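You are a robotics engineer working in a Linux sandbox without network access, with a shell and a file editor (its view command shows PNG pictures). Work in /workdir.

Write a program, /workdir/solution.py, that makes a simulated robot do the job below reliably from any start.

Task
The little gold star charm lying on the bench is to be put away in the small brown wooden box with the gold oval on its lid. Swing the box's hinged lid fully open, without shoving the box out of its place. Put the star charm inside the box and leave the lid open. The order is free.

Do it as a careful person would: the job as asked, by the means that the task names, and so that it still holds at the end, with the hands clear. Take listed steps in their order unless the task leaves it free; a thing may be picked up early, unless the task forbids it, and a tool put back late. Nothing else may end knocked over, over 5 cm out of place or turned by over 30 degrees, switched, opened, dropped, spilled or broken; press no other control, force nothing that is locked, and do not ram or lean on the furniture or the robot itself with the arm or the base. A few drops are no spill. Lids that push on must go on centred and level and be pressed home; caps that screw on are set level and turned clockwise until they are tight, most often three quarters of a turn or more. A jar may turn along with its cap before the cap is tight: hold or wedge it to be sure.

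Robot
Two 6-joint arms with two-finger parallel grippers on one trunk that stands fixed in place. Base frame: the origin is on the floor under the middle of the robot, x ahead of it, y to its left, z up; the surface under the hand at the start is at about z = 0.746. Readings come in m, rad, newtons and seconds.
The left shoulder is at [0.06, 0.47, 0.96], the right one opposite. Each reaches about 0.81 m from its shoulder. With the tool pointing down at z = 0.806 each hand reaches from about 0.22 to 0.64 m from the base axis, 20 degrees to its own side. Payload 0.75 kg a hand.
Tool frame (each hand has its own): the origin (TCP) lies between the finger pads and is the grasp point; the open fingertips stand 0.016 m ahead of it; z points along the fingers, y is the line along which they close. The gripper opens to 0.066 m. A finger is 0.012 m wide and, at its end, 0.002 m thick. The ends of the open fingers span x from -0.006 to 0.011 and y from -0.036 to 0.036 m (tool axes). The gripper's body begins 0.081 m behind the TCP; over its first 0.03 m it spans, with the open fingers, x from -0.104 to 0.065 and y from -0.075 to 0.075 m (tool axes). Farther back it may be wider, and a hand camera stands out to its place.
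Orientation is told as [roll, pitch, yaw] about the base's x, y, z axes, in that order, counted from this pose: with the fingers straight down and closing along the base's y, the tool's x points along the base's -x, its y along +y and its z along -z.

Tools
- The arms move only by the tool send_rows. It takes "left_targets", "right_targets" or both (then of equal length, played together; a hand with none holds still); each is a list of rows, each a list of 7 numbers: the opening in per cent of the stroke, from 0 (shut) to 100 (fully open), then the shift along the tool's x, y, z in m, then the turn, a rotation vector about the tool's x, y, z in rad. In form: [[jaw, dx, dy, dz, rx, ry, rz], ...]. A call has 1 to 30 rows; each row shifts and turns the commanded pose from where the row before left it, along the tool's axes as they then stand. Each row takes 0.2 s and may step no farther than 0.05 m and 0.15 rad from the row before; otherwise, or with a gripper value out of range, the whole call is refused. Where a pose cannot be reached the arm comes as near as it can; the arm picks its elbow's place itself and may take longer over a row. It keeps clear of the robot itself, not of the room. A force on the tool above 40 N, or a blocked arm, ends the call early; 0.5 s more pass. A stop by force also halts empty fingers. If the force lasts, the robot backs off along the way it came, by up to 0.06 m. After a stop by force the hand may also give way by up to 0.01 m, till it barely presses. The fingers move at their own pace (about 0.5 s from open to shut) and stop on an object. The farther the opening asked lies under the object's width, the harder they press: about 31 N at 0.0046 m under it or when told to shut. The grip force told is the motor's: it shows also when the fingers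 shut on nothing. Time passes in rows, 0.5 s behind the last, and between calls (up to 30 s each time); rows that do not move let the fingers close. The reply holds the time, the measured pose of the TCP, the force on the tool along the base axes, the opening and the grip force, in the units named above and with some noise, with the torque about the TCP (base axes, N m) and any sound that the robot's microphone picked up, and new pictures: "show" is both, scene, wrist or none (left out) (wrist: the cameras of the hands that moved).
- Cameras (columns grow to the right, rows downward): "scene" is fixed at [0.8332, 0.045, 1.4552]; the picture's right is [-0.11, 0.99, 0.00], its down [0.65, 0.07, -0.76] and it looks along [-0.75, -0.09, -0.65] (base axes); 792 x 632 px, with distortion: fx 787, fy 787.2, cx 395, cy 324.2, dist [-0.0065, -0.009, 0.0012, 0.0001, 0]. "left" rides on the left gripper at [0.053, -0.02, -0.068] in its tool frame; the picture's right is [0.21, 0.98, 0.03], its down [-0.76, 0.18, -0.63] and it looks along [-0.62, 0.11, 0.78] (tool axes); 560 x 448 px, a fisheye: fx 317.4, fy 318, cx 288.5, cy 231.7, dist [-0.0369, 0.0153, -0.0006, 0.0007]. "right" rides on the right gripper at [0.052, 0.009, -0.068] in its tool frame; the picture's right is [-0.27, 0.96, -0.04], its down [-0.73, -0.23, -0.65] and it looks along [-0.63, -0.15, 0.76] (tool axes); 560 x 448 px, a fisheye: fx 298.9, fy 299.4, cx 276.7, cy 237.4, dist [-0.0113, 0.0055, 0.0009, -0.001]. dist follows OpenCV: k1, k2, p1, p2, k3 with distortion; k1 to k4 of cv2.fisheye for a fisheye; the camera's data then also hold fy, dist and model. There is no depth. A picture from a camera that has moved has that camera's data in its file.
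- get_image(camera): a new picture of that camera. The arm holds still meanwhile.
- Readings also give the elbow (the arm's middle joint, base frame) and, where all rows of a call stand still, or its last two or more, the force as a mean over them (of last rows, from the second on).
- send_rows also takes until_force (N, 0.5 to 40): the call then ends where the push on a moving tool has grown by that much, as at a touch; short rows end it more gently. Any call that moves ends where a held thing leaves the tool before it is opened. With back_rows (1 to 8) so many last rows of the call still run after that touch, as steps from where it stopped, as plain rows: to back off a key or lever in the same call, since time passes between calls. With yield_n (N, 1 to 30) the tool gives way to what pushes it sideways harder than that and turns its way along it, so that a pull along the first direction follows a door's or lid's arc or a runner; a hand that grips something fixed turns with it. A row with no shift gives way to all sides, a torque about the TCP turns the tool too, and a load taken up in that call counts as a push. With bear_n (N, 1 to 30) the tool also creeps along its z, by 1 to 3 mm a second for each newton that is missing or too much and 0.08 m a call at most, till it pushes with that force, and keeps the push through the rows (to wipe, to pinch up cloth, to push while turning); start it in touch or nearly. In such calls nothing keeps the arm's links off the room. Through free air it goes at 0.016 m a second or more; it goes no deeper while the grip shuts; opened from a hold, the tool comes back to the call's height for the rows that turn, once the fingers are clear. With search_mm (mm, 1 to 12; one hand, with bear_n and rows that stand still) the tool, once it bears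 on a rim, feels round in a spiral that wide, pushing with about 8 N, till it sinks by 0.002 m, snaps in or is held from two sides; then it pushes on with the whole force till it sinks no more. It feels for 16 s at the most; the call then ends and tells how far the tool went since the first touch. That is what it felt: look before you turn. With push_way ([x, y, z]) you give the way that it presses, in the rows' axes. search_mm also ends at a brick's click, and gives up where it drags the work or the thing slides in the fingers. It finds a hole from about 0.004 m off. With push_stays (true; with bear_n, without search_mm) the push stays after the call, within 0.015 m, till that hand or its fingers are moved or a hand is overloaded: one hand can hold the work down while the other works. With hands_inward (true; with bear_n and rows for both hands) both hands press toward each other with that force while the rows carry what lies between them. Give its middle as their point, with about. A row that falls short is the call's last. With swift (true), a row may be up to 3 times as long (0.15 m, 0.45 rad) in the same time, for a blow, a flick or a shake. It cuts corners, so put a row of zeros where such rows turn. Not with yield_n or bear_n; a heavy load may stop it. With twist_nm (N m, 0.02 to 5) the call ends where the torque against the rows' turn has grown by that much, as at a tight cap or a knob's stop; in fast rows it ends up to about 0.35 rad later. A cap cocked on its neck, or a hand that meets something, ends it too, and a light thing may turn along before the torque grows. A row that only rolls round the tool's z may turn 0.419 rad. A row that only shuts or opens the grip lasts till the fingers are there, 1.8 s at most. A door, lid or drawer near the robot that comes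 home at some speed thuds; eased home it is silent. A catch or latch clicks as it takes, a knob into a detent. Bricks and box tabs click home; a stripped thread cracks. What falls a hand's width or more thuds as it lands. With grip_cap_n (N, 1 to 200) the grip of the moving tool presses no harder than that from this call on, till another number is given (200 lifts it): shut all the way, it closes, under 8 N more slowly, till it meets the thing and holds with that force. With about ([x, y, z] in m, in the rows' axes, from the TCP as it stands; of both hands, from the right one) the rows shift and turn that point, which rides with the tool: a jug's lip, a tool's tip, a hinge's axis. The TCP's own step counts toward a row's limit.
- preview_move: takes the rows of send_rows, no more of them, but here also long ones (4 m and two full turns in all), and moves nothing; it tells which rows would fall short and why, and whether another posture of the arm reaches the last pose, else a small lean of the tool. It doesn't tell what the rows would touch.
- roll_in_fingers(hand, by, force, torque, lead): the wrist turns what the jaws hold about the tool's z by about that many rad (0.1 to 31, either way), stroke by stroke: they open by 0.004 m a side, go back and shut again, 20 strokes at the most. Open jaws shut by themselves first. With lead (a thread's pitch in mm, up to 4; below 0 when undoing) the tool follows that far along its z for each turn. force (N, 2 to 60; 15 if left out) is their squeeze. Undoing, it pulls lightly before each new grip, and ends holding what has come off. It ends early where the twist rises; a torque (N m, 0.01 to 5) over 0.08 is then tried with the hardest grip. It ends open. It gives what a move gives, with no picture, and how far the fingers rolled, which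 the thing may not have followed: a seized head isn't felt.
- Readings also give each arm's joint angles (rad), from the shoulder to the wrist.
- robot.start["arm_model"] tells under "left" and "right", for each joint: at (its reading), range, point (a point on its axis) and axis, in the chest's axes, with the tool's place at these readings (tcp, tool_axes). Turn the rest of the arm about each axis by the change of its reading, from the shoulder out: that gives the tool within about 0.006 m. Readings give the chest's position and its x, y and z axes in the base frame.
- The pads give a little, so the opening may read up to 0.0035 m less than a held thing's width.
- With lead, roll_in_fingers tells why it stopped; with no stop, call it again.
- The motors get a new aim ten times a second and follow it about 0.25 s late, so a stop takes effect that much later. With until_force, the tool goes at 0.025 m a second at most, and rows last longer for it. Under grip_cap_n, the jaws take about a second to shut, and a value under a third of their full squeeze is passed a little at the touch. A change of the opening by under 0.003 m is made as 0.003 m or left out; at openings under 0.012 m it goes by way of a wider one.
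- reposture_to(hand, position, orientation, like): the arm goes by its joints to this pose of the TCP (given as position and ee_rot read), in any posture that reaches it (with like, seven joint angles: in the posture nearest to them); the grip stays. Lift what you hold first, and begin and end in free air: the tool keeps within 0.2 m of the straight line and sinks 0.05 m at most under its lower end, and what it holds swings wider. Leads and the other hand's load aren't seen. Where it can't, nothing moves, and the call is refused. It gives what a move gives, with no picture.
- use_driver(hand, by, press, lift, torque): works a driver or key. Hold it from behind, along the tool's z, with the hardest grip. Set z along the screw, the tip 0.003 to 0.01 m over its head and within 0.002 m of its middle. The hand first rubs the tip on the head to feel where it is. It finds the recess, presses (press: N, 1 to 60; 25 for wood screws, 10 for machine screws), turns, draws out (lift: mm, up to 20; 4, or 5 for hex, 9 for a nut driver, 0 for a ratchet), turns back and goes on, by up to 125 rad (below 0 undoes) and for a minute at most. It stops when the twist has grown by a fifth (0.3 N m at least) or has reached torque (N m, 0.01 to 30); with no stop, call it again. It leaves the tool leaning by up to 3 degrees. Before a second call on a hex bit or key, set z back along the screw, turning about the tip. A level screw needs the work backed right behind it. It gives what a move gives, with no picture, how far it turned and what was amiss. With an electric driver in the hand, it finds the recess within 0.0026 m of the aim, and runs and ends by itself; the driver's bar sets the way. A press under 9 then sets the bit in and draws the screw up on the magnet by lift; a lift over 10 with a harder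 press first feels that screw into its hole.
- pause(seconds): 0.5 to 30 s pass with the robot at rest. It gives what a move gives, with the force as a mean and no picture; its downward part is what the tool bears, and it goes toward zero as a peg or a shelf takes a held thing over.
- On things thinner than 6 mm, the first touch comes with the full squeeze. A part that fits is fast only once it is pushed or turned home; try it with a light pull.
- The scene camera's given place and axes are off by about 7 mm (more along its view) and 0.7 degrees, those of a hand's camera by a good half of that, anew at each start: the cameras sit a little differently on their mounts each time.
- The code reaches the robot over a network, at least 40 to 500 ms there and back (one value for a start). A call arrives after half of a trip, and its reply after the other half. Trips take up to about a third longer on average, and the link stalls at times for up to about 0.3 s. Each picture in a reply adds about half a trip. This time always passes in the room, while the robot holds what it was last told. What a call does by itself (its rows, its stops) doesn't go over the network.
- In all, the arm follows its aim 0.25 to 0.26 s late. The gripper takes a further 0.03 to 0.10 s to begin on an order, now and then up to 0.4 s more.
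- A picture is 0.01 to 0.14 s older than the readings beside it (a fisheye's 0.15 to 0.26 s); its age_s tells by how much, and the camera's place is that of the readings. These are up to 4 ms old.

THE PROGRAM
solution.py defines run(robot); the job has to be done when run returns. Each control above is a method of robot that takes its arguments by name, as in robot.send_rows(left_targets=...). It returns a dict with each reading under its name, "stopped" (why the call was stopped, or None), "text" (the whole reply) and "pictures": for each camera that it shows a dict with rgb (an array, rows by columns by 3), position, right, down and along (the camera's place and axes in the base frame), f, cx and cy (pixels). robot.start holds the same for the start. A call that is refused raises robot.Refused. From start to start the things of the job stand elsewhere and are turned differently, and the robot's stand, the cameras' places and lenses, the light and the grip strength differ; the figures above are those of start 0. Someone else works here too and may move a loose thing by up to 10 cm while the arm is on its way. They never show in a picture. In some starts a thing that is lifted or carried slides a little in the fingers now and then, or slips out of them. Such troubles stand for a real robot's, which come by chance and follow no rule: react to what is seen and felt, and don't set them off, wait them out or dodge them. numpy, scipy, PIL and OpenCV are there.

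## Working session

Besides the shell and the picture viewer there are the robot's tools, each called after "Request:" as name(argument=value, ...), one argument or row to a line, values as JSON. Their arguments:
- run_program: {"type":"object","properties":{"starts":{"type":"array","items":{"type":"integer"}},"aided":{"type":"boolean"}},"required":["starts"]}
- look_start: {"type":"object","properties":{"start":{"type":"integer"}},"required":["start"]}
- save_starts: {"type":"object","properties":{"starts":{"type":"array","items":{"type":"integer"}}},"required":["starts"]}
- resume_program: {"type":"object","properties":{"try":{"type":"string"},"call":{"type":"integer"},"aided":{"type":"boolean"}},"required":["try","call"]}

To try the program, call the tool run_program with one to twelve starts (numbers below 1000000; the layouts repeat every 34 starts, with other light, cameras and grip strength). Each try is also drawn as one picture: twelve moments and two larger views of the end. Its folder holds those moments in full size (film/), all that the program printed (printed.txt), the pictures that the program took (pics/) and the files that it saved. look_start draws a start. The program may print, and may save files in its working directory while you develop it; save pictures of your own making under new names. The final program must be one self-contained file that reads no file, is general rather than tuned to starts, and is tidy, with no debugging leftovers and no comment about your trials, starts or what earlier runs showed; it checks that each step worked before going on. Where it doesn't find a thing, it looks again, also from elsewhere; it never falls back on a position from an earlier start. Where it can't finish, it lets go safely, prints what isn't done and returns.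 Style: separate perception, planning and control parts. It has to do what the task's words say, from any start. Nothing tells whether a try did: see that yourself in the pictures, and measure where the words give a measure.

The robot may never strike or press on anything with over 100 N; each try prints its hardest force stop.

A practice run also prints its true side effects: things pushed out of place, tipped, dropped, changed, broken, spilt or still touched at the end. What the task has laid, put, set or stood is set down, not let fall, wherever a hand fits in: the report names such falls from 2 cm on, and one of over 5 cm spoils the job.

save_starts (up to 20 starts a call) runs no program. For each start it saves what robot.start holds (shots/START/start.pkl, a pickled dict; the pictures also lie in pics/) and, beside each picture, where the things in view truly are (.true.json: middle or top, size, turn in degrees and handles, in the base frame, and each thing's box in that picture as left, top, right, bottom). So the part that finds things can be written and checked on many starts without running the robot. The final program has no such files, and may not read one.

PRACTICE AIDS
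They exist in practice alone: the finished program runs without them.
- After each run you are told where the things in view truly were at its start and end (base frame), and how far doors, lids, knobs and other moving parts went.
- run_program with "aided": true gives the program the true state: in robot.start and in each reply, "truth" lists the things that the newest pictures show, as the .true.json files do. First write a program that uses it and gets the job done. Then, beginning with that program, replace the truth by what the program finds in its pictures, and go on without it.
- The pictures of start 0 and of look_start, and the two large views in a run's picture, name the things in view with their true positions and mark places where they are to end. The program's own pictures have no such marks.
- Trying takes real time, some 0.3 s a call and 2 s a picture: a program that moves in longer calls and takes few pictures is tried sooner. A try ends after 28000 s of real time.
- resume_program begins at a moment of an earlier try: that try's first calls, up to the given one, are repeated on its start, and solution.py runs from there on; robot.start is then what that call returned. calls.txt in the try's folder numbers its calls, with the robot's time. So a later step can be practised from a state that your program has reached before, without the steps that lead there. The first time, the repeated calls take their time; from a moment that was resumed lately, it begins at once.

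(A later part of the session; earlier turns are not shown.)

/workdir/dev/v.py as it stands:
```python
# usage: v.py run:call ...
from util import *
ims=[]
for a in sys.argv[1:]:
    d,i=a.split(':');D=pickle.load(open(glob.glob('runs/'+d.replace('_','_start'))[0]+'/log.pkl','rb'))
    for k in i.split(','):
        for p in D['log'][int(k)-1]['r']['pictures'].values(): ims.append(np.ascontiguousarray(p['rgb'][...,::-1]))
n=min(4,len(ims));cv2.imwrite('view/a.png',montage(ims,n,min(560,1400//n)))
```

```bash
cd /workdir; cat src/40_job.py
```

```text
LIKELY_AJAR, SURELY_AJAR = np.radians(4), np.radians(6)
OPEN_FROM, STILL_OPEN_FROM = np.radians(97.5), np.radians(95)
TAB_GRIP, GENTLE_GRIP, STAR_GRIP = 5, 8, 16
FIRST_TORQUE, MOST_TORQUE = 2.2, 3.0
ATTEMPTS = 16


class Job:
    """The steps of the job; each raises a Setback where its check fails."""

    def __init__(self, robot):
        self.robot, self.arms = robot, {}
        for hand in HANDS:
            self.arms[hand] = Arm(robot, hand, self.arms)
        self.models = {hand: arm.model for hand, arm in self.arms.items()}
        self.tracker = BoxTracker(self.models)
        self.album = deque(maxlen=8)  # the latest pictures that show much of the bench
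        self.box_lost = True
        self.lid_open = self.stowed = False
        self.latched, self.shut_gape = True, None
        self.twists = 0   # tries at the catch so far
        self.straddle = None  # the one that a hand is in
        self.relay_cost = 6.0  # of passing the star to the other hand
        self.star = None  # where it lies on the bench, if known
        self.grip = None  # how it is held, if it is
        self.grips_tried = []  # since it was last held
        self.taken = False  # whether it has been held since it was last seen on the bench

    @property
    def box(self):
        return self.tracker.box

    def advance(self):
        """Do the next thing that is missing."""
        if self.box_lost:
            self.locate_box()
        elif self.grip:
            self.deliver_star()
        elif not self.lid_open:
            self.open_lid()
        elif self.star:
            self.pick_star()
        else:
            self.locate_star()

    def undone(self):
        checks = {"the lid is not fully open": self.lid_open, "the star is not in the box": self.stowed}
        return [lack for lack, done in checks.items() if not done]

    def recover(self):
        """Draw the hands back from whatever they are close to, and see whether the star is still held."""
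        with suppress(Setback):
            if self.straddle:
                self.leave_straddle()
        for arm in self.arms.values():
            with suppress(Setback):
                if self.carries(arm):
                    arm.set_jaws(0, STAR_GRIP)
            if self.carries(arm) and arm.width < STAR_WIDTH / 2:
                self.grip = None
            with suppress(Setback):
                if self.box and arm.model.clearance(arm.pose, arm.width, obstacles_with(self.box)) < 0.015:
                    arm.glide([backed_off(arm.pose, 0.05)], 0.005, free=False)

    def finish(self):
        """Lay down what is held and take the hands away."""
        for _ in range(3):
            try:
                if self.grip:
                    self.lay_star_down()
                return self.park_all()
            except Setback:
                self.recover()

    # ---- getting about

    def carries(self, arm):
        return self.grip is not None and self.grip.hand == arm.hand

    def obstacles(self, arm):
        return obstacles_with(self.box) + self.arms[other_hand(arm.hand)].blocks()

    def travel(self, arm, goal, opening=None):
        if opening is not None and not self.carries(arm):
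            arm.opening = opening
        arm.travel(goal, self.obstacles(arm))

    def park(self, hand, make_way=True):
        """Take a hand aside; the other one first, if that stands in its way."""
        arm = self.arms[hand]
        if np.linalg.norm(arm.pose.origin - rest_pose(arm.model).origin) < 0.05:
            return
        try:
            self.travel(arm, rest_pose(arm.model))
        except NoWay:
            if not make_way:
                raise
            self.park(other_hand(hand), False)
            self.park(hand, False)

    def park_all(self):
        for hand in sorted(HANDS, key=lambda hand: -self.arms[hand].pose.origin[2]):
            self.park(hand)

    def take_turn(self, hand):
        """The arm of this hand, with its joints' zeros known and the other one out of its way."""
        if hand not in self.tracker.calibrated:
            self.survey_box(hand)
        self.park(other_hand(hand))
        return self.arms[hand]

    def nearest_hand(self):
        return min(HANDS, key=lambda hand: np.linalg.norm(self.arms[hand].pose.origin - self.box.pose.origin))

    def home_in(self, arm, goal_of, far, near, opening, look):
        """Go to goal_of(far), then to goal_of(near), with a look from each that keeps the goal up to date."""
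        planned = goal_of(0)
        self.travel(arm, goal_of(far), opening)
        for approach in (arm.limber, lambda: arm.settle(goal_of(near), 0.003)):
            approach()
            look()
            change = planned.step_to(goal_of(0))
            if np.linalg.norm(change[:3]) > 0.03 or np.linalg.norm(change[3:]) > 0.2:
                raise Setback("the work is not where it was")

    # ---- looking

    def view_from_above(self, arm, target, distance, side=UP):
        """Bring the camera over the target; False if it cannot get there."""
        self.park(other_hand(arm.hand))
        for factor in (1, 1.4, 2):
            view = plan_view(arm.model, target, factor * distance, side, self.obstacles(arm))
            if view:
                self.travel(arm, view, STROKE)
                return True
        return False

    def overviews(self):
        """Pictures of the bench, as the arms stand and with the arms out of the way."""
        for clear_view in (lambda: None, self.park_all):
            clear_view()
            pictures = [Picture(self.robot.get_image(camera="scene")["pictures"]["scene"])]
            pictures += [arm.look() for arm in self.arms.values()]
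            self.album.extend(pictures)
            yield from pictures

    def close_views(self):
        """Pictures of the bench from above, part after part."""
        for hand, x, y in itertools.product(HANDS, (0.27, 0.43), (0.3, 0.15, 0.0)):
            arm = self.arms[hand]
            if self.view_from_above(arm, np.array([x, y * np.sign(arm.model.shoulder[1]), BENCH_Z]), 0.2):
                self.album.append(arm.look())
                yield self.album[-1]

    def locate_box(self):
        for seen in filter(None, map(discover_box, itertools.chain(self.overviews(), self.close_views()))):
            self.tracker.restart(seen)
            with suppress(Setback):
                self.survey_box(self.grip.hand if self.grip else HANDS[int(seen.pose.origin[1] < 0)])
                self.latched = self.box.angle < LIKELY_AJAR
                return
        raise Impasse("the box is nowhere to be seen")

    def survey_box(self, hand, aside=0.0):
        arm, box = self.arms[hand], self.box
        side = box.pose.axes @ [0.25 * np.sin(box.angle), aside, 1]
        if not self.view_from_above(arm, box.pose.to_world([0, 0, 0.07]), 0.11, side):
            raise Setback(f"the {hand} hand cannot look at the box")
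        self.album.append(self.sight_box(arm, 0.04, either_way=True))

    def sight_box(self, arm, lid_doubt=0.02, either_way=False):
        """Bring the box's place up to date from a new picture, which is returned."""
        picture = arm.look()
        spread = box_spread(0.012 if arm.hand in self.tracker.calibrated else 0.07, lid_doubt)
        seen = refind_box(picture, self.box, spread)
        self.box_lost = seen is None
        if self.box_lost:
            raise Setback("the box is not in sight")
        seen = right_way_round(picture, seen, spread, trust=0.1) if either_way else seen
        self.tracker.update(arm.hand, arm.joints, seen)
        self.lid_open = seen.angle > (STILL_OPEN_FROM if self.lid_open else OPEN_FROM)
        return picture.seen_from(self.box.pose @ seen.pose.inverse() @ picture.pose)

    # ---- the lid

    def open_lid(self):
        if self.latched and not self.has_come_ajar():
            self.unlatch()
        else:
            self.latched = False
            self.swing_lid()

    def has_come_ajar(self):
        """Compare the box's front with how it first looked: out of its catch, the lid stands a little ajar."""
        hand, view = plan_front_view(self.models, self.box) or (None, None)
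        if hand is None:
            raise Impasse("no hand can look at the box's front")
        arm = self.take_turn(hand)
        self.travel(arm, view, STROKE)
        gape = slit_depth(self.sight_box(arm, 0.04, either_way=True), self.box) + 3 * self.box.angle
        self.shut_gape = self.shut_gape or gape
        return gape > self.shut_gape + 0.17 or self.box.angle > SURELY_AJAR

    def unlatch(self):
        """One hand holds the box down while the other lifts the lid out of its catch."""
        for hand in set(HANDS) - self.tracker.calibrated:
            self.survey_box(hand)
        self.tracker.box = replace(self.box, angle=0.0)
        plan = plan_unlatch(self.models, self.box)
        if plan is None:
            raise Impasse("the hands cannot both reach the box")
        straddle, hold = plan
        twister, holder = self.arms[straddle.hand], self.take_turn(hold.hand)
        self.home_in(holder, lambda up: hold.pose(self.box).shifted(up * UP), 0.05, 0.012, 0,
                     lambda: self.sight_box(holder, 0.003))
        self.home_in(twister, lambda up: straddle.before_box(self.box, up), 0.055, 0.036 - 0.03 * straddle.lean, STROKE,
                     lambda: self.sight_box(twister, 0.003))
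        twister.glide([straddle.before_box(self.box, 0.003)], 0.005)
        self.sight_box(twister, 0.003)
        self.take_straddle(twister, straddle)
        with self.holding_down(holder, hold) as press:
            self.twist_lid_up(twister, straddle, press)
            self.leave_straddle()

    @contextmanager
    def holding_down(self, arm, hold):
        """Press the box on the bench meanwhile. Should it rear up, it is brought down before it is let go."""
        def press():
            arm.bear_down(firmest_press(arm.joints), 0.1 * self.box.front - UP)

        arm.settle(hold.pose(self.box).shifted(0.006 * UP), 0.002)
        arm.glide([hold.pose(self.box).shifted(-0.003 * UP)], 0.002, free=False)
        touch = arm.pose
        press()
        try:
            yield press
        finally:
            front = self.box.front
            ahead = max(0.001, 0.003 - (touch.origin - arm.pose.origin) @ front)
            arm.urge(arm.pose, touch.shifted(ahead * front), 2 * front - 15 * UP, np.zeros(3))
            arm.relax()
            arm.glide([arm.pose.shifted(0.03 * UP)], 0.005, free=False)

    def tab_height(self, arm):
        return fit_box(arm.look(), self.box, box_spread(0.005, 0.04)).tab[2]

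    def leave_straddle(self):
        straddle, self.straddle = self.straddle, None
        arm = self.arms[straddle.hand]
        arm.set_jaws(STROKE)
        arm.glide(straddle.way_out(self.box, arm.pose), 0.004, free=False)

    def take_straddle(self, arm, straddle):
        arm.settle(straddle.before_box(self.box, 0.003), 0.0015)
        self.straddle = straddle
        arm.glide(straddle.way_in(self.box), 0.003)
        arm.set_jaws(STROKE - 0.01, GENTLE_GRIP)
        self.sight_box(arm, 0.003)
        too_far_out = (straddle.wall_finger(arm.pose) - straddle.wall_finger(straddle.pose(self.box))) @ self.box.front
        if arm.width < STROKE - 0.005 or too_far_out > 0.004:
            raise Setback("the fingers have missed the box")

    def twist_lid_up(self, twister, straddle, press):
        """Twist till the tab has risen. The jaws may wedge by then, so they swing off the wall while still twisting."""
        box, axis = self.box, straddle.axis(self.box)
        sideways, swing = straddle.wall * box.side, straddle.wall * UP
        most_torque, rise = min(MOST_TORQUE, FIRST_TORQUE + 0.4 * self.twists), 0.0026 + 0.0015 * self.twists
        lift = min(4.0, 2.0 + self.twists) * UP
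        self.twists += 1
        twister.set_jaws(STROKE - 0.01)
        grip, height = twister.pose, self.tab_height(twister)
        angle = torque = 0.0
        for _ in range(15):
            twister.urge(*(straddle.twisted(box, grip, angle + step) for step in (0, 0.012)),
                         lift - 2 * sideways, np.clip(torque - 0.2, 0.2, most_torque - 0.6) * axis + 0.3 * swing)
            press()
            angle, torque = straddle.twist_of(twister.pose) - straddle.twist_of(grip), -twister.torque @ axis
            if (torque > most_torque or angle > MOST_TWIST or twister.width > STROKE + 0.0005
                    or (angle > 0.03 and self.tab_height(twister) > height + rise)):
                break
        twister.set_jaws(STROKE)
        if twister.width > STROKE + 0.0001 or -twister.torque @ axis > 1.0:
            twister.urge(twister.pose, straddle.swung_out(box, twister.pose),
                         UP + 3 * sideways - 2 * box.front, 1.0 * axis - 0.5 * swing)

    def swing_lid(self):
        """Pinch the tab and carry the lid along its arc for one stroke."""
        stroke = plan_stroke(self.models, self.box, {hand: arm.pose for hand, arm in self.arms.items()})
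        if stroke is None:
            raise Impasse("no hand reaches the lid's tab")
        arm = self.take_turn(stroke.hand)
        self.home_in(arm, lambda back: backed_off(stroke.pose(self.box, self.box.angle), back), APPROACH, 0.015,
                     TAB_OPENING, lambda: self.sight_box(arm))
        box, self.box_lost = self.box, True
        try:
            arm.glide([stroke.pose(box, box.angle)], 0.004, free=False)
            arm.set_jaws(0, TAB_GRIP)
            if arm.width < 0.012:
                raise Setback("the fingers have missed the tab")
            self.carry_lid(arm, stroke)
        finally:
            arm.set_jaws(TAB_OPENING)
            arm.glide([backed_off(arm.pose, APPROACH)])
        self.lid_open = box.angle > STILL_OPEN_FROM  # a second stroke to the stop is judged more mildly
        self.sight_box(arm, 0.1)

    def carry_lid(self, arm, stroke):
        """The last few degrees are measured out by eye, since going past the lid's stop would tip the box."""
        box = self.box
        grip = stroke.pose(box, box.angle).inverse() @ arm.pose
        pause = max(box.angle, min(stroke.end, STILL_OPEN_FROM))
        arm.glide([stroke.pose(box, angle) @ grip for angle in np.arange(pause, box.angle - 1e-6, -0.05)[::-1]])
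        if pause < stroke.end:
            seen = fit_box(arm.look(), replace(box, angle=pause), box_spread(0.03, 0.06))
            rest = stroke.end - 0.008 - np.clip(seen.angle, pause - 0.06, pause + 0.06)
            arm.glide([stroke.pose(box, rest) @ stroke.pose(box, 0.0).inverse() @ arm.pose], 0.002)
        self.tracker.box = replace(box, angle=stroke.end)

    # ---- the star

    def locate_star(self):
        """See whether the star lies in the box; if not, find it on the bench."""
        if self.taken and self.look_into_box(0.0):
            return
        body = self.box.blocks()["body"]
        misled = len(self.grips_tried) % 3 == 2  # from afar, something else may look like the star
        for thorough in (misled, not misled):
            for picture in self.close_views() if thorough else self.overviews():
                star = find_star(picture, self.box.pose.origin[2] + STAR_HEIGHT / 2, SURELY_STAR)
                if star and body.entry(picture.pose.origin, star.middle) > 1:
                    self.star, self.taken = star, False
                    return
            if not thorough and (self.look_into_box(0.5) or self.look_into_box(-0.5)):
                return
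        raise Impasse("the star is nowhere to be seen")

    def look_into_box(self, aside):
        self.survey_box(self.nearest_hand(), aside)
        self.stowed = star_in_box(self.album[-1], self.box)
        return self.stowed

    def sight_star(self, arm):
        self.album.append(arm.look())
        self.star = refind_star(self.album[-1], self.star)
        if self.star is None:
            raise Setback("the star is not in sight")

    def pick_star(self):
        grip = plan_grip(self.models, self.star, self.box, self.album, self.grips_tried, self.relay_cost)
        if grip is None:
            self.star = None
            raise Impasse("no hand reaches the star")
        self.grips_tried.append(grip)
        arm = self.take_turn(grip.hand)
        self.home_in(arm, lambda back: backed_off(grip.pose(self.star), back), STAR_HOVER, 0.03, grip.opening,
                     lambda: self.sight_star(arm))
        self.stand_astride_star(arm, grip)
        arm.set_jaws(0, STAR_GRIP)
        if abs(arm.width - STAR_WIDTH) > 0.006:
            arm.set_jaws(grip.opening)
            raise Setback("the fingers have missed the star")
        way_up = grip.way_up(self.star)
        self.grip, self.grips_tried, self.star, self.taken = grip, [], None, True
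        arm.glide(way_up)

    def stand_astride_star(self, arm, grip):
        """Set the fingertips on the bench, which tells its true height, with the star right between them."""
        miss = np.zeros(3)
        for _ in range(4):
            goal = grip.pose(self.star).shifted(-0.7 * level(miss))
            arm.touch_down(goal)
            miss = arm.pose.origin - goal.origin
            self.star = replace(self.star, middle=self.star.middle + miss * UP)
            self.sight_star(arm)
            along, across, _ = np.abs(arm.pose.to_local(grip.pose(self.star).origin))
            if along < 0.0028 * np.cos(grip.lean) and across < 0.3 * (grip.opening - STAR_WIDTH):
                return
            arm.glide([arm.pose.shifted(0.012 * UP)], 0.004, free=False)
        raise Setback("the fingers do not get astride the star")

    def deliver_star(self):
        """Set the held star down in the box; or on the bench, if the other hand has to take over."""
        arm = self.arms[self.grip.hand]
        release, cost = plan_release(arm.model, self.box, self.grip.star_in_hand())
        _, others_cost = plan_release(self.models[other_hand(arm.hand)], self.box, None)
        if not self.lid_open or cost >= self.relay_cost + others_cost:
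            self.relay_cost *= 4
            return self.lay_star_down()
        self.park(other_hand(arm.hand))
        self.home_in(arm, lambda back: backed_off(self.box.pose @ release, back), BOX_HOVER, 0.04, 0,
                     lambda: self.sight_box(arm))
        goal = self.box.pose @ release
        arm.settle(backed_off(goal, 0.022))
        self.check_held(arm)
        arm.glide([goal], 0.003, free=False)
        arm.set_jaws(arm.width + 0.0055)
        self.grip = None
        arm.glide([backed_off(goal, back) for back in (0.03, BOX_HOVER)], 0.006, free=False)

    def check_held(self, arm):
        if arm.width < STAR_WIDTH / 2:
            raise Setback("the star has slipped out")

    def lay_star_down(self):
        grip, arm = self.grip, self.arms[self.grip.hand]
        place = plan_relay(self.models, grip, self.box, self.album)
        if place is None:
            raise Setback("there is no free spot for the star")
        self.park(other_hand(arm.hand))
        self.travel(arm, grip.way_up(place)[-1])
        arm.limber()
        self.check_held(arm)
        arm.glide([backed_off(grip.pose(place), back) for back in (STAR_HOVER, 0.025)])
        arm.touch_down(grip.pose(place))
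        arm.set_jaws(grip.opening)
        self.grip, self.star = None, place
        arm.glide(grip.way_up(place))


def run(robot):
    job = Job(robot)
    setbacks = 0
    for _ in range(4 * ATTEMPTS):
        if not job.undone() or setbacks >= ATTEMPTS:
            break
        try:
            job.advance()
        except Setback as setback:
            print(f"Setback: {setback}.")
            setbacks += 4 if isinstance(setback, Impasse) else 1
            job.recover()
    job.finish()
    if job.undone():
        print(f"Not done: {' and '.join(job.undone())}.")
    else:
        print("The lid is open and the star lies in the box.")
```

```bash
cd /workdir; cat runs/052_start33/out.txt | cut -c1-220 | sed -n '60,200p' | head -120; python dev/v.py 052_33:72,74,81,89,94,96,102,104
```

```text
63 l _ease_to<relax<touch_down at [424.6 -33.9 748.4]  w 43.8 F [ 14. -20.   0.]  lid 99.7 box [0.331, 0.246, 0.775] -79.0 t0 star [0.415, -0.034, 0.747] t0
   k refind_star 64 [419.3 -31.7 750.5] d [-1.  1.] 0 1.40 
65 l set_jaws<pick_star<g at [422.7 -35.9 748.5]  w 24.4 F [ 13. -19.   1.]  lid 99.7 box [0.331, 0.246, 0.775] -79.0 t0 star [0.415, -0.034, 0.748] t0
66 l glide<pick_star<g at [406.1 -10.3 859.4] miss [-0.1  1.6 -1.1] w 24.4 F [-1.  0. -9.]  lid 99.7 box [0.331, 0.246, 0.775] -79.0 t0 star [0.398, -0.01, 0.859] t0
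   k pick_star 66 w 24.4 cpu2
67 l travel<travel<home_in at [330.6 204.5 859.2] miss [ 0.9 -1.3  5.6] w 24.4 F [  9. -12.  -4.]  lid 99.7 box [0.331, 0.246, 0.775] -79.0 t0 star [0.326, 0.208, 0.861] t36
68 l limber<home_in<deliver_star at [339.8 201.8 872.1] miss [-0.8 -0.5  0.1] w 24.4 F [ -1.  -1. -10.]  lid 99.7 box [0.331, 0.246, 0.775] -79.0 t0 star [0.335, 0.205, 0.874] t37
69 l limber<home_in<deliver_star at [336.9 196.  872.9] miss [-1.7 -0.3 -0. ] w 24.4 F [-5. 12. -0.]  lid 99.7 box [0.331, 0.246, 0.775] -79.0 t0 star [0.332, 0.199, 0.875] t36
70 l limber<home_in<deliver_star at [334.7 200.9 862.6] miss [-0.4  1.2 -0.4] w 24.4 F [ 2. -3.  5.]  lid 99.7 box [0.331, 0.246, 0.775] -79.0 t0 star [0.33, 0.204, 0.864] t37
71 l limber<home_in<deliver_star at [330.4 204.9 859.5] miss [-0.2  0.4  0.3] w 24.4 F [  7. -14.  -4.]  lid 99.7 box [0.331, 0.246, 0.775] -79.0 t0 star [0.326, 0.208, 0.861] t36
   sight 72 left 0.74 [ 1.7 -0.2  1.3] [ 0.2 -0.1 -1.2] lid 99.8 box [333.  248.6 744.7] -170.1  lid 99.7 box [0.331, 0.246, 0.775] -79.0 t0 star [0.326, 0.208, 0.861] t36
73 l glide<settle<<lambda> at [343.1 210.7 821.5] miss [ 0.9 -0.5 -0.7] w 24.4 F [ 0. -3.  6.]  lid 99.7 box [0.331, 0.246, 0.775] -79.0 t0 star [0.34, 0.215, 0.824] t36
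   !! Setback 74 the box is not in sight
75 l set_jaws<recover at [343.1 210.7 821.5]  w 24.4 F [ 1. -3.  5.]  lid 99.7 box [0.331, 0.246, 0.775] -79.0 t0 star [0.34, 0.215, 0.824] t36
   !! 76 stopped in row 8 (left hand): the held thing left the tool;  [] None
   !! Setback 76 the left hand was stopped: stopped in row 8 (left hand): the held thing left the tool; the commanded pose is now the measured one
80 l travel<travel<view_from_above at [329.7 263.7 925.4] miss [ 1.4 -2.4  3. ] w 0.0 F [ 2. -3. -7.]  lid 99.7 box [0.331, 0.246, 0.775] -79.0 t0 star [0.31, 0.24, 0.777] t11
   sight 81 left 0.58 [21.4 -6.6 -6.3] [ 0.1  0.2 -1.2] lid -3.5 box [334.4 242.8 741.6] -169.4  lid 99.7 box [0.331, 0.246, 0.775] -79.0 t0 star [0.31, 0.24, 0.777] t11
   k plan_relay 81 Star(middle=array([0.4, 0. , 0.7]), yaw=np.float64(1.5707963267948966), score=0.0) cpu3
82 l travel<travel<lay_star_down at [330.8   3.  851.8] miss [-0.6  1.  -2.8] w 0.0 F [-7. 16.  2.]  lid 99.7 box [0.331, 0.246, 0.775] -79.0 t0 star [0.31, 0.24, 0.777] t11
83 l limber<lay_star_down<deliver_star at [339.7   4.8 858.9] miss [-0.9  2.6 -8.2] w 0.0 F [-0.  1. -9.]  lid 99.7 box [0.331, 0.246, 0.775] -79.0 t0 star [0.31, 0.24, 0.777] t11
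84 l limber<lay_star_down<deliver_star at [334.1  -3.4 867.2] miss [-0.6 -0.3  0. ] w 0.0 F [-8. 20. -1.]  lid 99.7 box [0.331, 0.246, 0.775] -79.0 t0 star [0.31, 0.24, 0.777] t11
85 l limber<lay_star_down<deliver_star at [332.4  -0.6 854.7] miss [ 0.3 -0.5  0.6] w 0.0 F [ 1. -3.  6.]  lid 99.7 box [0.331, 0.246, 0.775] -79.0 t0 star [0.31, 0.24, 0.777] t11
86 l limber<lay_star_down<deliver_star at [331.3   2.8 853.3] miss [ 0.5 -0.2  1.5] w 0.0 F [  3. -10.  -6.]  lid 99.7 box [0.331, 0.246, 0.775] -79.0 t0 star [0.31, 0.24, 0.777] t11
   !! Setback 86 the star has slipped out
87 l set_jaws<recover at [331.2   2.8 853.3]  w 0.0 F [  4. -11.  -5.]  lid 99.7 box [0.331, 0.246, 0.775] -79.0 t0 star [0.31, 0.24, 0.777] t11
88 l travel<travel<has_come_ajar at [245.8 224.8 841.4] miss [ 1.9 -2.8  4.1] w 66.0 F [  6. -12.  -5.]  lid 99.7 box [0.331, 0.246, 0.775] -79.0 t0 star [0.31, 0.24, 0.777] t11
   !! Setback 89 the box is not in sight
93 l travel<travel<view_from_above at [329.7 265.7 920.2] miss [ 1.6 -0.4  0.8] w 66.0 F [-0. -1. -8.]  lid 99.7 box [0.331, 0.246, 0.775] -79.0 t0 star [0.31, 0.24, 0.777] t11
   !! Setback 94 the box is not in sight
95 l travel<travel<view_from_above at [411.2 252.1 917.6] miss [-1.1 -0.4 -1.8] w 66.0 F [-15.   7.  -2.]  lid 99.7 box [0.331, 0.246, 0.775] -79.0 t0 star [0.31, 0.24, 0.777] t11
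   !! Setback 96 the box is not in sight
97 l travel<travel<park at [ 368.5  440.  1039.5] miss [-1.5 -0.  -0.4] w 66.0 F [14. -2.  4.]  lid 99.7 box [0.331, 0.246, 0.775] -79.0 t0 star [0.31, 0.24, 0.777] t11
101 l travel<travel<view_from_above at [327.6 265.1 920.1] miss [-0.1 -1.   0.7] w 66.0 F [3. 0. 7.]  lid 99.7 box [0.331, 0.246, 0.775] -79.0 t0 star [0.31, 0.24, 0.777] t11
   !! Setback 102 the box is not in sight
103 l travel<travel<view_from_above at [389.8 219.6 918. ] miss [ 0.7 -0.  -1.4] w 66.0 F [-13.  10.  -3.]  lid 99.7 box [0.331, 0.246, 0.775] -79.0 t0 star [0.31, 0.24, 0.777] t11
   !! Setback 104 the box is not in sight
105 l travel<travel<view_from_above at [304.3 320.4 946.6] miss [-0.1  0.5  0.6] w 66.0 F [12. -7.  2.]  lid 99.7 box [0.331, 0.246, 0.775] -79.0 t0 star [0.31, 0.24, 0.777] t11
107 l travel<travel<view_from_above at [368.6 266.7 920.4] miss [-0.9  1.4  1.1] w 66.0 F [-11.   7.  -0.]  lid 99.7 box [0.331, 0.246, 0.775] -79.0 t0 star [0.31, 0.24, 0.777] t11
   !! Setback 108 the box is not in sight
109 l travel<travel<view_from_above at [305.8 170.  943. ] miss [ 1.4  0.1 -3. ] w 66.0 F [ 0.  1. -9.]  lid 99.7 box [0.331, 0.246, 0.775] -79.0 t0 star [0.31, 0.24, 0.777] t11
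111 l travel<travel<view_from_above at [363.3 254.  916.8] miss [-0.5 -1.5 -2.6] w 66.0 F [-5.  1.  1.]  lid 99.7 box [0.331, 0.246, 0.775] -79.0 t0 star [0.31, 0.24, 0.777] t11
   !! Setback 112 the box is not in sight
113 l travel<travel<view_from_above at [288.7  36.3 947.3] miss [-1.2  1.9  1.2] w 66.0 F [-9. 16. -3.]  lid 99.7 box [0.331, 0.246, 0.775] -79.0 t0 star [0.31, 0.24, 0.777] t11
115 l travel<travel<view_from_above at [365.9 224.3 917.6] miss [ 0.6 -0.9 -1.8] w 66.0 F [ 8. -6. -3.]  lid 99.7 box [0.331, 0.246, 0.775] -79.0 t0 star [0.31, 0.24, 0.777] t11
   !! Setback 116 the box is not in sight
117 l travel<travel<view_from_above at [430.4 301.1 949.9] miss [ 0.4  1.1 -0.1] w 66.0 F [ 1. -1. -7.]  lid 99.7 box [0.331, 0.246, 0.775] -79.0 t0 star [0.31, 0.24, 0.777] t11
119 l travel<travel<view_from_above at [430.7 149.6 950.5] miss [ 0.7 -0.4  0.5] w 66.0 F [-15.  14.  -5.]  lid 99.7 box [0.331, 0.246, 0.775] -79.0 t0 star [0.31, 0.24, 0.777] t11
121 l travel<travel<view_from_above at [349.7 263.  920. ] miss [ 1.3 -0.1  0.6] w 66.0 F [13. -8. -0.]  lid 99.7 box [0.331, 0.246, 0.775] -79.0 t0 star [0.31, 0.24, 0.777] t11
   !! Setback 122 the box is not in sight
123 l travel<travel<view_from_above at [409.4  33.2 945.8] miss [-0.7 -1.2 -0.2] w 66.0 F [-15.  18.  -4.]  lid 99.7 box [0.331, 0.246, 0.775] -79.0 t0 star [0.31, 0.24, 0.777] t11
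125 l travel<travel<park at [ 369.4  441.4 1038.6] miss [-0.6  1.3 -1.3] w 66.0 F [14. -3.  4.]  lid 99.7 box [0.331, 0.246, 0.775] -79.0 t0 star [0.31, 0.24, 0.777] t11
126 r travel<travel<view_from_above at [ 308.8 -299.3  944.9] miss [-0.9  0.7 -1.1] w 66.0 F [-1. -2.  4.]  lid 99.7 box [0.331, 0.246, 0.775] -79.0 t0 star [0.31, 0.24, 0.777] t11
128 r travel<travel<view_from_above at [ 305.6 -170.5  945.7] miss [ 1.2 -0.7 -0.3] w 66.0 F [-9. -9. -2.]  lid 99.7 box [0.331, 0.246, 0.775] -79.0 t0 star [0.31, 0.24, 0.777] t11
130 r travel<travel<view_from_above at [291.9 -35.6 943.6] miss [ 2.  -1.2 -2.4] w 66.0 F [ -9. -14.  -2.]  lid 99.7 box [0.331, 0.246, 0.775] -79.0 t0 star [0.31, 0.24, 0.777] t11
132 r travel<travel<park at [ 367.9 -438.7 1044. ] miss [-2.1  1.3  4. ] w 66.0 F [13.  2.  4.]  lid 99.7 box [0.331, 0.246, 0.775] -79.0 t0 star [0.31, 0.24, 0.777] t11
133 l travel<travel<view_from_above at [371.  231.3 919.4] miss [ 1.3  0.  -0. ] w 66.0 F [-12.   8.  -2.]  lid 99.7 box [0.331, 0.246, 0.775] -79.0 t0 star [0.31, 0.24, 0.777] t11
   !! Setback 134 the box is not in sight
135 l travel<travel<park at [ 368.4  440.1 1040.7] miss [-1.6  0.1  0.7] w 66.0 F [14. -3.  5.]  lid 99.7 box [0.331, 0.246, 0.775] -79.0 t0 star [0.31, 0.24, 0.777] t11
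136 r travel<travel<view_from_above at [ 431.1 -300.3  952.5] miss [ 1.1 -0.3  2.5] w 66.0 F [-12.  -6.  -2.]  lid 99.7 box [0.331, 0.246, 0.775] -79.0 t0 star [0.31, 0.24, 0.777] t11
138 r travel<travel<view_from_above at [ 430.1 -151.1  947.2] miss [ 0.1 -1.1 -2.8] w 66.0 F [-14. -14.  -5.]  lid 99.7 box [0.331, 0.246, 0.775] -79.0 t0 star [0.31, 0.24, 0.777] t11
140 r travel<travel<view_from_above at [410.5 -35.5 944.7] miss [ 0.4 -1.1 -1.3] w 66.0 F [-12. -17.  -4.]  lid 99.7 box [0.331, 0.246, 0.775] -79.0 t0 star [0.31, 0.24, 0.777] t11
   !! Setback 141 the box is nowhere to be seen
145 r travel<travel<park at [ 370.7 -439.7 1041. ] miss [0.7 0.3 1. ] w 66.0 F [14.  3.  3.]  lid 99.7 box [0.331, 0.246, 0.775] -79.0 t0 star [0.31, 0.24, 0.777] t11
146 l travel<travel<view_from_above at [325.5 265.5 920.7] miss [ 1.  -1.   1.3] w 66.0 F [0. 0. 4.]  lid 99.7 box [0.331, 0.246, 0.775] -79.0 t0 star [0.31, 0.24, 0.777] t11
   !! Setback 147 the box is not in sight
148 l travel<travel<view_from_above at [371.2 265.3 919.2] miss [-0.4 -1.2 -0.1] w 66.0 F [-14.   5.  -3.]  lid 99.7 box [0.331, 0.246, 0.775] -79.0 t0 star [0.31, 0.24, 0.777] t11
   !! Setback 149 the box is not in sight
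150 l travel<travel<park at [ 370.5  440.6 1042.2] miss [0.6 0.5 2.1] w 66.0 F [ 8. -2. -0.]  lid 99.7 box [0.331, 0.246, 0.775] -79.0 t0 star [0.31, 0.24, 0.777] t11
154 l travel<travel<view_from_above at [328.6 265.8 919.5] miss [ 0.4 -0.3  0.1] w 66.0 F [2. 0. 6.]  lid 99.7 box [0.331, 0.246, 0.775] -79.0 t0 star [0.31, 0.24, 0.777] t11
   !! Setback 155 the box is not in sight
156 l travel<travel<view_from_above at [389.2 220.6 918.8] miss [-0.7  0.5 -0.6] w 66.0 F [-13.   9.  -2.]  lid 99.7 box [0.331, 0.246, 0.775] -79.0 t0 star [0.31, 0.24, 0.777] t11
   !! Setback 157 the box is not in sight
158 l travel<travel<view_from_above at [303.6 320.7 946.4] miss [-0.8  0.9  0.4] w 66.0 F [12. -6.  1.]  lid 99.7 box [0.331, 0.246, 0.775] -79.0 t0 star [0.31, 0.24, 0.777] t11
160 l travel<travel<view_from_above at [374.7 267.  919.7] miss [-0.1 -0.1  0.4] w 66.0 F [-11.   8.  -1.]  lid 99.7 box [0.331, 0.246, 0.775] -79.0 t0 star [0.31, 0.24, 0.777] t11
   !! Setback 161 the box is not in sight
162 l travel<travel<view_from_above at [303.4 169.4 945. ] miss [-1.  -0.5 -1. ] w 66.0 F [ 2.  0. -8.]  lid 99.7 box [0.331, 0.246, 0.775] -79.0 t0 star [0.31, 0.24, 0.777] t11
164 l travel<travel<view_from_above at [360.4 254.6 919.2] miss [-1.6 -0.6 -0.2] w 66.0 F [ 3. -2.  5.]  lid 99.7 box [0.331, 0.246, 0.775] -79.0 t0 star [0.31, 0.24, 0.777] t11
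   !! Setback 165 the box is not in sight
166 l travel<travel<view_from_above at [288.9  35.  945.1] miss [-1.   0.6 -0.9] w 66.0 F [-9. 16. -2.]  lid 99.7 box [0.331, 0.246, 0.775] -79.0 t0 star [0.31, 0.24, 0.777] t11
168 l travel<travel<view_from_above at [365.5 224.1 919. ] miss [ 0.1 -1.5 -0.4] w 66.0 F [ 13. -10.  -1.]  lid 99.7 box [0.331, 0.246, 0.775] -79.0 t0 star [0.31, 0.24, 0.777] t11
   !! Setback 169 the box is not in sight
170 l travel<travel<view_from_above at [429.3 301.3 949.1] miss [-0.7  1.3 -0.9] w 66.0 F [ 2. -1. -6.]  lid 99.7 box [0.331, 0.246, 0.775] -79.0 t0 star [0.31, 0.24, 0.777] t11
172 l travel<travel<view_from_above at [431.6 149.3 950.3] miss [ 1.6 -0.7  0.2] w 66.0 F [-15.  13.  -4.]  lid 99.7 box [0.331, 0.246, 0.775] -79.0 t0 star [0.31, 0.24, 0.777] t11
174 l travel<travel<view_from_above at [347.3 263.  921.2] miss [-0.3 -0.1  1.8] w 66.0 F [13. -9. -0.]  lid 99.7 box [0.331, 0.246, 0.775] -79.0 t0 star [0.31, 0.24, 0.777] t11
   !! Setback 175 the box is not in sight
176 l travel<travel<view_from_above at [410.   34.8 944.6] miss [-0.1  0.4 -1.4] w 66.0 F [-14.  18.  -5.]  lid 99.7 box [0.331, 0.246, 0.775] -79.0 t0 star [0.31, 0.24, 0.777] t11
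178 l travel<travel<park at [ 370.   442.1 1038.4] miss [ 0.   2.1 -1.6] w 66.0 F [13. -2.  4.]  lid 99.7 box [0.331, 0.246, 0.775] -79.0 t0 star [0.31, 0.24, 0.777] t11
179 r travel<travel<view_from_above at [ 310.1 -299.4  948.2] miss [0.4 0.6 2.2] w 66.0 F [ 2. -1.  5.]  lid 99.7 box [0.331, 0.246, 0.775] -79.0 t0 star [0.31, 0.24, 0.777] t11
181 r travel<travel<view_from_above at [ 305.2 -169.3  944.1] miss [ 0.8  0.6 -1.9] w 66.0 F [ -8. -10.  -1.]  lid 99.7 box [0.331, 0.246, 0.775] -79.0 t0 star [0.31, 0.24, 0.777] t11
183 r travel<travel<view_from_above at [290.8 -36.1 943.9] miss [ 0.9 -1.7 -2.1] w 66.0 F [ -8. -16.  -2.]  lid 99.7 box [0.331, 0.246, 0.775] -79.0 t0 star [0.31, 0.24, 0.777] t11
185 r travel<travel<park at [ 368.3 -438.9 1041.7] miss [-1.7  1.1  1.7] w 66.0 F [14.  4.  5.]  lid 99.7 box [0.331, 0.246, 0.775] -79.0 t0 star [0.31, 0.24, 0.777] t11
186 l travel<travel<view_from_above at [374.9 220.5 922.7] miss [ 1.9 -2.7  3.3] w 66.0 F [-9.  8. -1.]  lid 99.7 box [0.331, 0.246, 0.775] -79.0 t0 star [0.31, 0.24, 0.777] t11
   !! Setback 187 the box is not in sight
188 l travel<travel<park at [ 369.5  439.6 1041.4] miss [-0.5 -0.4  1.5] w 66.0 F [13. -3.  4.]  lid 99.7 box [0.331, 0.246, 0.775] -79.0 t0 star [0.31, 0.24, 0.777] t11
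189 r travel<travel<view_from_above at [ 429.9 -299.7  952.3] miss [-0.1  0.3  2.3] w 66.0 F [-12.  -7.  -2.]  lid 99.7 box [0.331, 0.246, 0.775] -79.0 t0 star [0.31, 0.24, 0.777] t11
191 r travel<travel<view_from_above at [ 429.8 -148.1  947.8] miss [-0.2  1.9 -2.2] w 66.0 F [-14. -14.  -5.]  lid 99.7 box [0.331, 0.246, 0.775] -79.0 t0 star [0.31, 0.24, 0.777] t11
193 r travel<travel<view_from_above at [410.4 -34.4 944.2] miss [ 0.3 -0.  -1.8] w 66.0 F [-12. -16.  -3.]  lid 99.7 box [0.331, 0.246, 0.775] -79.0 t0 star [0.31, 0.24, 0.777] t11
   !! Setback 194 the box is nowhere to be seen
198 r travel<travel<park at [ 369.5 -439.3 1039.1] miss [-0.5  0.7 -0.9] w 66.0 F [13.  3.  4.]  lid 99.7 box [0.331, 0.246, 0.775] -79.0 t0 star [0.31, 0.24, 0.777] t11
199 l travel<travel<view_from_above at [325.1 267.  920.6] miss [0.9 0.4 1.2] w 66.0 F [2. 0. 7.]  lid 99.7 box [0.331, 0.246, 0.775] -79.0 t0 star [0.31, 0.24, 0.777] t11
   !! Setback 200 the box is not in sight
201 l travel<travel<view_from_above at [366.8 265.8 917.4] miss [-0.9 -0.5 -2. ] w 66.0 F [-13.   6.  -3.]  lid 99.7 box [0.331, 0.246, 0.775] -79.0 t0 star [0.31, 0.24, 0.777] t11
   !! Setback 202 the box is not in sight
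203 l travel<travel<park at [ 368.1  441.5 1038.9] miss [-1.8  1.4 -1.1] w 66.0 F [12. -2.  2.]  lid 99.7 box [0.331, 0.246, 0.775] -79.0 t0 star [0.31, 0.24, 0.777] t11
207 l travel<travel<view_from_above at [324.3 266.3 921. ] miss [-0.7 -0.2  1.6] w 66.0 F [ 3. -1.  7.]  lid 99.7 box [0.331, 0.246, 0.775] -79.0 t0 star [0.31, 0.24, 0.777] t11
   !! Setback 208 the box is not in sight
209 l travel<travel<view_from_above at [372.4 218.  917.5] miss [ 0.2  0.3 -1.9] w 66.0 F [-13.  10.  -2.]  lid 99.7 box [0.331, 0.246, 0.775] -79.0 t0 star [0.31, 0.24, 0.777] t11
   !! Setback 210 the box is not in sight
211 l travel<travel<view_from_above at [304.9 318.2 947.2] miss [ 0.5 -1.7  1.2] w 66.0 F [13. -6.  1.]  lid 99.7 box [0.331, 0.246, 0.775] -79.0 t0 star [0.31, 0.24, 0.777] t11
213 l travel<travel<view_from_above at [375.6 260.9 918.5] miss [-0.2 -0.2 -0.9] w 66.0 F [-12.   9.  -2.]  lid 99.7 box [0.331, 0.246, 0.775] -79.0 t0 star [0.31, 0.24, 0.777] t11
   !! Setback 214 the box is not in sight
215 l travel<travel<view_from_above at [304.9 171.  943.6] miss [ 0.5  1.2 -2.4] w 66.0 F [ 13. -11.   1.]  lid 99.7 box [0.331, 0.246, 0.775] -79.0 t0 star [0.31, 0.24, 0.777] t11
217 l travel<travel<view_from_above at [362.1 255.1 918.9] miss [ 0.4  0.5 -0.5] w 66.0 F [ 5. -3.  5.]  lid 99.7 box [0.331, 0.246, 0.775] -79.0 t0 star [0.31, 0.24, 0.777] t11
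   !! Setback 218 the box is not in sight
219 l travel<travel<view_from_above at [289.8  35.  945.5] miss [-0.1  0.6 -0.5] w 66.0 F [-6.  9. -2.]  lid 99.7 box [0.331, 0.246, 0.775] -79.0 t0 star [0.31, 0.24, 0.777] t11
221 l travel<travel<view_from_above at [367.  227.3 919.8] miss [ 1.4 -0.8  0.4] w 66.0 F [ 15. -10.   0.]  lid 99.7 box [0.331, 0.246, 0.775] -79.0 t0 star [0.31, 0.24, 0.777] t11
   !! Setback 222 the box is not in sight
223 l travel<travel<view_from_above at [430.2 298.4 949. ] miss [ 0.2 -1.6 -1. ] w 66.0 F [-2. -1. -8.]  lid 99.7 box [0.331, 0.246, 0.775] -79.0 t0 star [0.31, 0.24, 0.777] t11
225 l travel<travel<view_from_above at [430.3 150.  951.7] miss [0.3 0.  1.7] w 66.0 F [-16.  14.  -5.]  lid 99.7 box [0.331, 0.246, 0.775] -79.0 t0 star [0.31, 0.24, 0.777] t11
```

View /workdir/view/a.png

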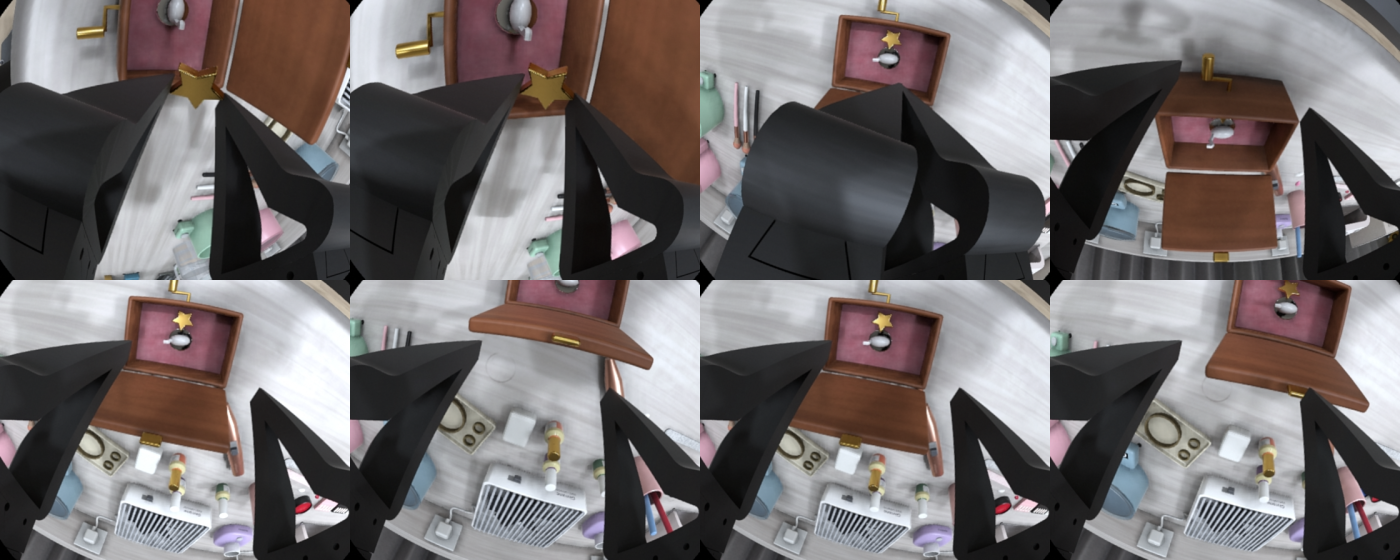

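```bash
cd /workdir; cat src/10_picture.py
```

```text
# ================================================================ perception

BENCH_Z = 0.75  # rough height of the bench; the hand cameras measure the true one
BENCH_LOW, BENCH_HIGH = np.array([0.17, -0.45]), np.array([0.60, 0.45])  # the part searched


class Picture:
    """A picture with its camera and its colour maps (relative to the bench's colour)."""

    def __init__(self, data):
        axes = Rotation.from_matrix(np.column_stack([data["right"], data["down"], data["along"]]))
        self.pose = Pose(np.array(data["position"], float), axes.as_matrix())
        self.focal = np.array([data["f"], data.get("fy", data["f"])])
        self.centre = np.array([data["cx"], data["cy"]])
        self.fisheye = data.get("model") == "fisheye"
        self.dist = np.array(data.get("dist", np.zeros(5)), float)
        self.size = np.array(data["rgb"].shape[1::-1])
        self.hidden = np.zeros(data["rgb"].shape[:2], np.float32)

        raw = cv2.GaussianBlur(np.asarray(data["rgb"], np.float32), (0, 0), 0.8)
        bench = self._bench_colour(raw)
        self.gleam = raw[..., :2].mean(2) / (raw[..., :2].mean(2).max() + 1e-3)  # 1 is the picture's own white
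        self.glare = cv2.erode((raw.min(2) > 249).astype(np.float32), np.ones((7, 7), np.uint8))
        self.rgb = raw / bench
        self.light = self.rgb.mean(2)
        log = np.log(self.rgb + 0.06)
        self.yellow, self.red = log[..., 1] - log[..., 2], log[..., 0] - log[..., 1]
        blue_lack = np.minimum(3 * np.log(bench[2] / (raw[..., 2] + 1)), 0.3)  # stands in where red is overexposed
        self.red = np.where(raw[..., 0] > 251, np.maximum(self.red, blue_lack), self.red)
        patch = np.ones((5, 5), np.uint8)
        even = cv2.morphologyEx(self.light, cv2.MORPH_GRADIENT, patch) < 0.14
        pale = (np.hypot(self.yellow, self.red) < 0.1) & (self.light > 0.45)
        self.bare = cv2.erode((even & pale).astype(np.float32), patch)

    def _bench_colour(self, raw):
        grid = np.stack(np.meshgrid(np.arange(0.24, 0.52, 0.008), np.arange(-0.4, 0.4, 0.008), BENCH_Z), -1)
        pixels = self.project(grid.reshape(-1, 3))
        pixels = pixels[self.inside(pixels)].astype(int)
        colours = raw[pixels[:, 1], pixels[:, 0]] if len(pixels) > 30 else raw[::8, ::8].reshape(-1, 3)
        darkest = colours.min(1)
        return np.median(colours[darkest >= 0.75 * np.percentile(darkest, 92)], axis=0) + 1e-3

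    def seen_from(self, pose):
        """The same picture, with the camera taken to stand at this pose."""
        other = copy.copy(self)
        other.pose = pose
        return other

    def without(self, *blocks):
        """The same picture, with these blocks and their fringes counted as hidden."""
        other = copy.copy(self)
        other.hidden = self.hidden.copy()
        for block in blocks:
            outline = self.outline_of(block).astype(np.int32)
            cv2.polylines(cv2.fillConvexPoly(other.hidden, outline, 1), [outline], True, 1, 12)
        return other

    def outline_of(self, block):
        corners = block.corners()
        return cv2.convexHull(self.project((corners[:, None] + corners[None]).reshape(-1, 3) / 2).astype(np.float32))

    def _distort(self, x, y):
        if self.fisheye:
            r2 = x * x + y * y
            gain = 1 + r2 * np.polyval(self.dist[3::-1], r2)
            return np.stack([x * gain, y * gain], -1)
        k1, k2, p1, p2, k3 = self.dist
        r2 = np.minimum(x * x + y * y, 1.0)
        gain = 1 + r2 * (k1 + r2 * (k2 + r2 * k3))
        return np.stack([x * gain + 2 * p1 * x * y + p2 * (r2 + 2 * x * x),
                         y * gain + 2 * p2 * x * y + p1 * (r2 + 2 * y * y)], -1)

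    def project(self, points):
        x, y, z = np.moveaxis(self.pose.to_local(points), -1, 0)
        if self.fisheye:
            r = np.hypot(x, y) + 1e-12
            scale = np.arctan2(r, z) / r
        else:
            scale = 1 / np.maximum(z, 1e-3)
        return self._distort(x * scale, y * scale) * self.focal + self.centre

    def ray(self, pixel):
        wanted = (np.asarray(pixel, float) - self.centre) / self.focal
        xy = wanted.copy()
        for _ in range(8):
            xy += wanted - self._distort(*xy)
        r = np.linalg.norm(xy) + 1e-12
        way = np.r_[xy * np.sin(r) / r, np.cos(r)] if self.fisheye else np.r_[xy, 1.0]
        return self.pose.axes @ unit(way)

    def on_level(self, pixel, z):
        """The point at height z that shows at this pixel."""
        ray = self.ray(pixel)
        return self.pose.origin + ray * (z - self.pose.origin[2]) / min(ray[2], -1e-3)

    def pixels_per_metre(self, point):
        return self.focal[0] / np.linalg.norm(point - self.pose.origin)

    def inside(self, pixels):
        ok = ((pixels >= 3) & (pixels <= self.size - 4)).all(-1)
        if self.fisheye:
            ok &= np.linalg.norm(pixels - self.centre, axis=-1) < 0.52 * self.size[0]
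        return ok

    def shows(self, pixels):
        return self.inside(pixels) & (sample(self.hidden, pixels) < 0.5)


def sample(image, pixels):
    """Interpolated values of an image at an array of pixels."""
    grid = np.asarray(pixels, np.float32).reshape(-1, pixels.shape[-2], 2)
    values = cv2.remap(image, grid, None, cv2.INTER_LINEAR, borderMode=cv2.BORDER_REPLICATE)
    return values.reshape(pixels.shape[:-1] + image.shape[2:])


def unproven(pictures, points):
    """The share of the points that no picture shows to lie in free air, with bare bench behind them."""
    pixels = [picture.project(points) for picture in pictures]
    return 1 - np.max([sample(p.bare, at) * p.shows(at) for p, at in zip(pictures, pixels)], axis=0).mean()


@dataclass
class Edges:
    """Points on a model's edges, each with the edge's direction, its outer side and its kind."""
    points: np.ndarray
    along: np.ndarray
    outward: np.ndarray
    kinds: np.ndarray

    def __getitem__(self, keep):
        return Edges(self.points[keep], self.along[keep], self.outward[keep], self.kinds[keep])

    @staticmethod
    def of(points, along, outward, kind):
        return Edges(points, np.broadcast_to(along, points.shape), np.broadcast_to(outward, points.shape),
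                     np.full(len(points), kind))

    @staticmethod
    def join(parts):
        return Edges(*(np.concatenate([getattr(p, name) for p in parts])
                       for name in ("points", "along", "outward", "kinds")))

    def in_picture(self, picture):
        """Their pixels and the outward normals there."""
        pixels = picture.project(self.points)
        along = unit(picture.project(self.points + 1e-4 * self.along) - pixels)
        normals = along[:, ::-1] * [1, -1]
        outward = picture.project(self.points + 1e-4 * self.outward) - pixels
        return pixels, normals * np.sign((normals * outward).sum(1, keepdims=True))


def seek_edges(picture, edges, strength_of, reach):
    """Search across each edge point for the picture's edge.

    Gives the pixels found, the normals, the distances and the strengths (1 and more is a clear edge).
    """
    pixels, normals = edges.in_picture(picture)
    steps = np.linspace(-reach, reach, 41)

    def across(image, offset):
        return sample(image, pixels[:, None] + normals[:, None] * (steps + offset)[None, :, None])

    strength = strength_of(across, edges.kinds)
    best = (strength * np.exp(-0.5 * (steps / reach) ** 2)).argmax(1)
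    peak = strength[np.arange(len(best)), best] * (np.abs(steps[best]) < reach)
    return pixels + normals * steps[best][:, None], normals, steps[best], peak


def robust_fit(misses_of, weights, state, spread, scale):
    """The state that makes the misses (pixels) small, held near zero by its expected spread."""
    for _ in range(4):
        misses = misses_of(state)
        slopes = np.column_stack([(misses_of(state + 1e-3 * step) - misses) / 1e-3 for step in np.diag(spread)])
        w = weights / (1 + (misses / scale) ** 2) ** 2 / scale ** 2 / 4
        state = state - spread * np.linalg.solve(slopes.T @ (slopes * w[:, None]) + np.eye(len(state)),
                                                 slopes.T @ (w * misses) + state / spread)
    return state
```

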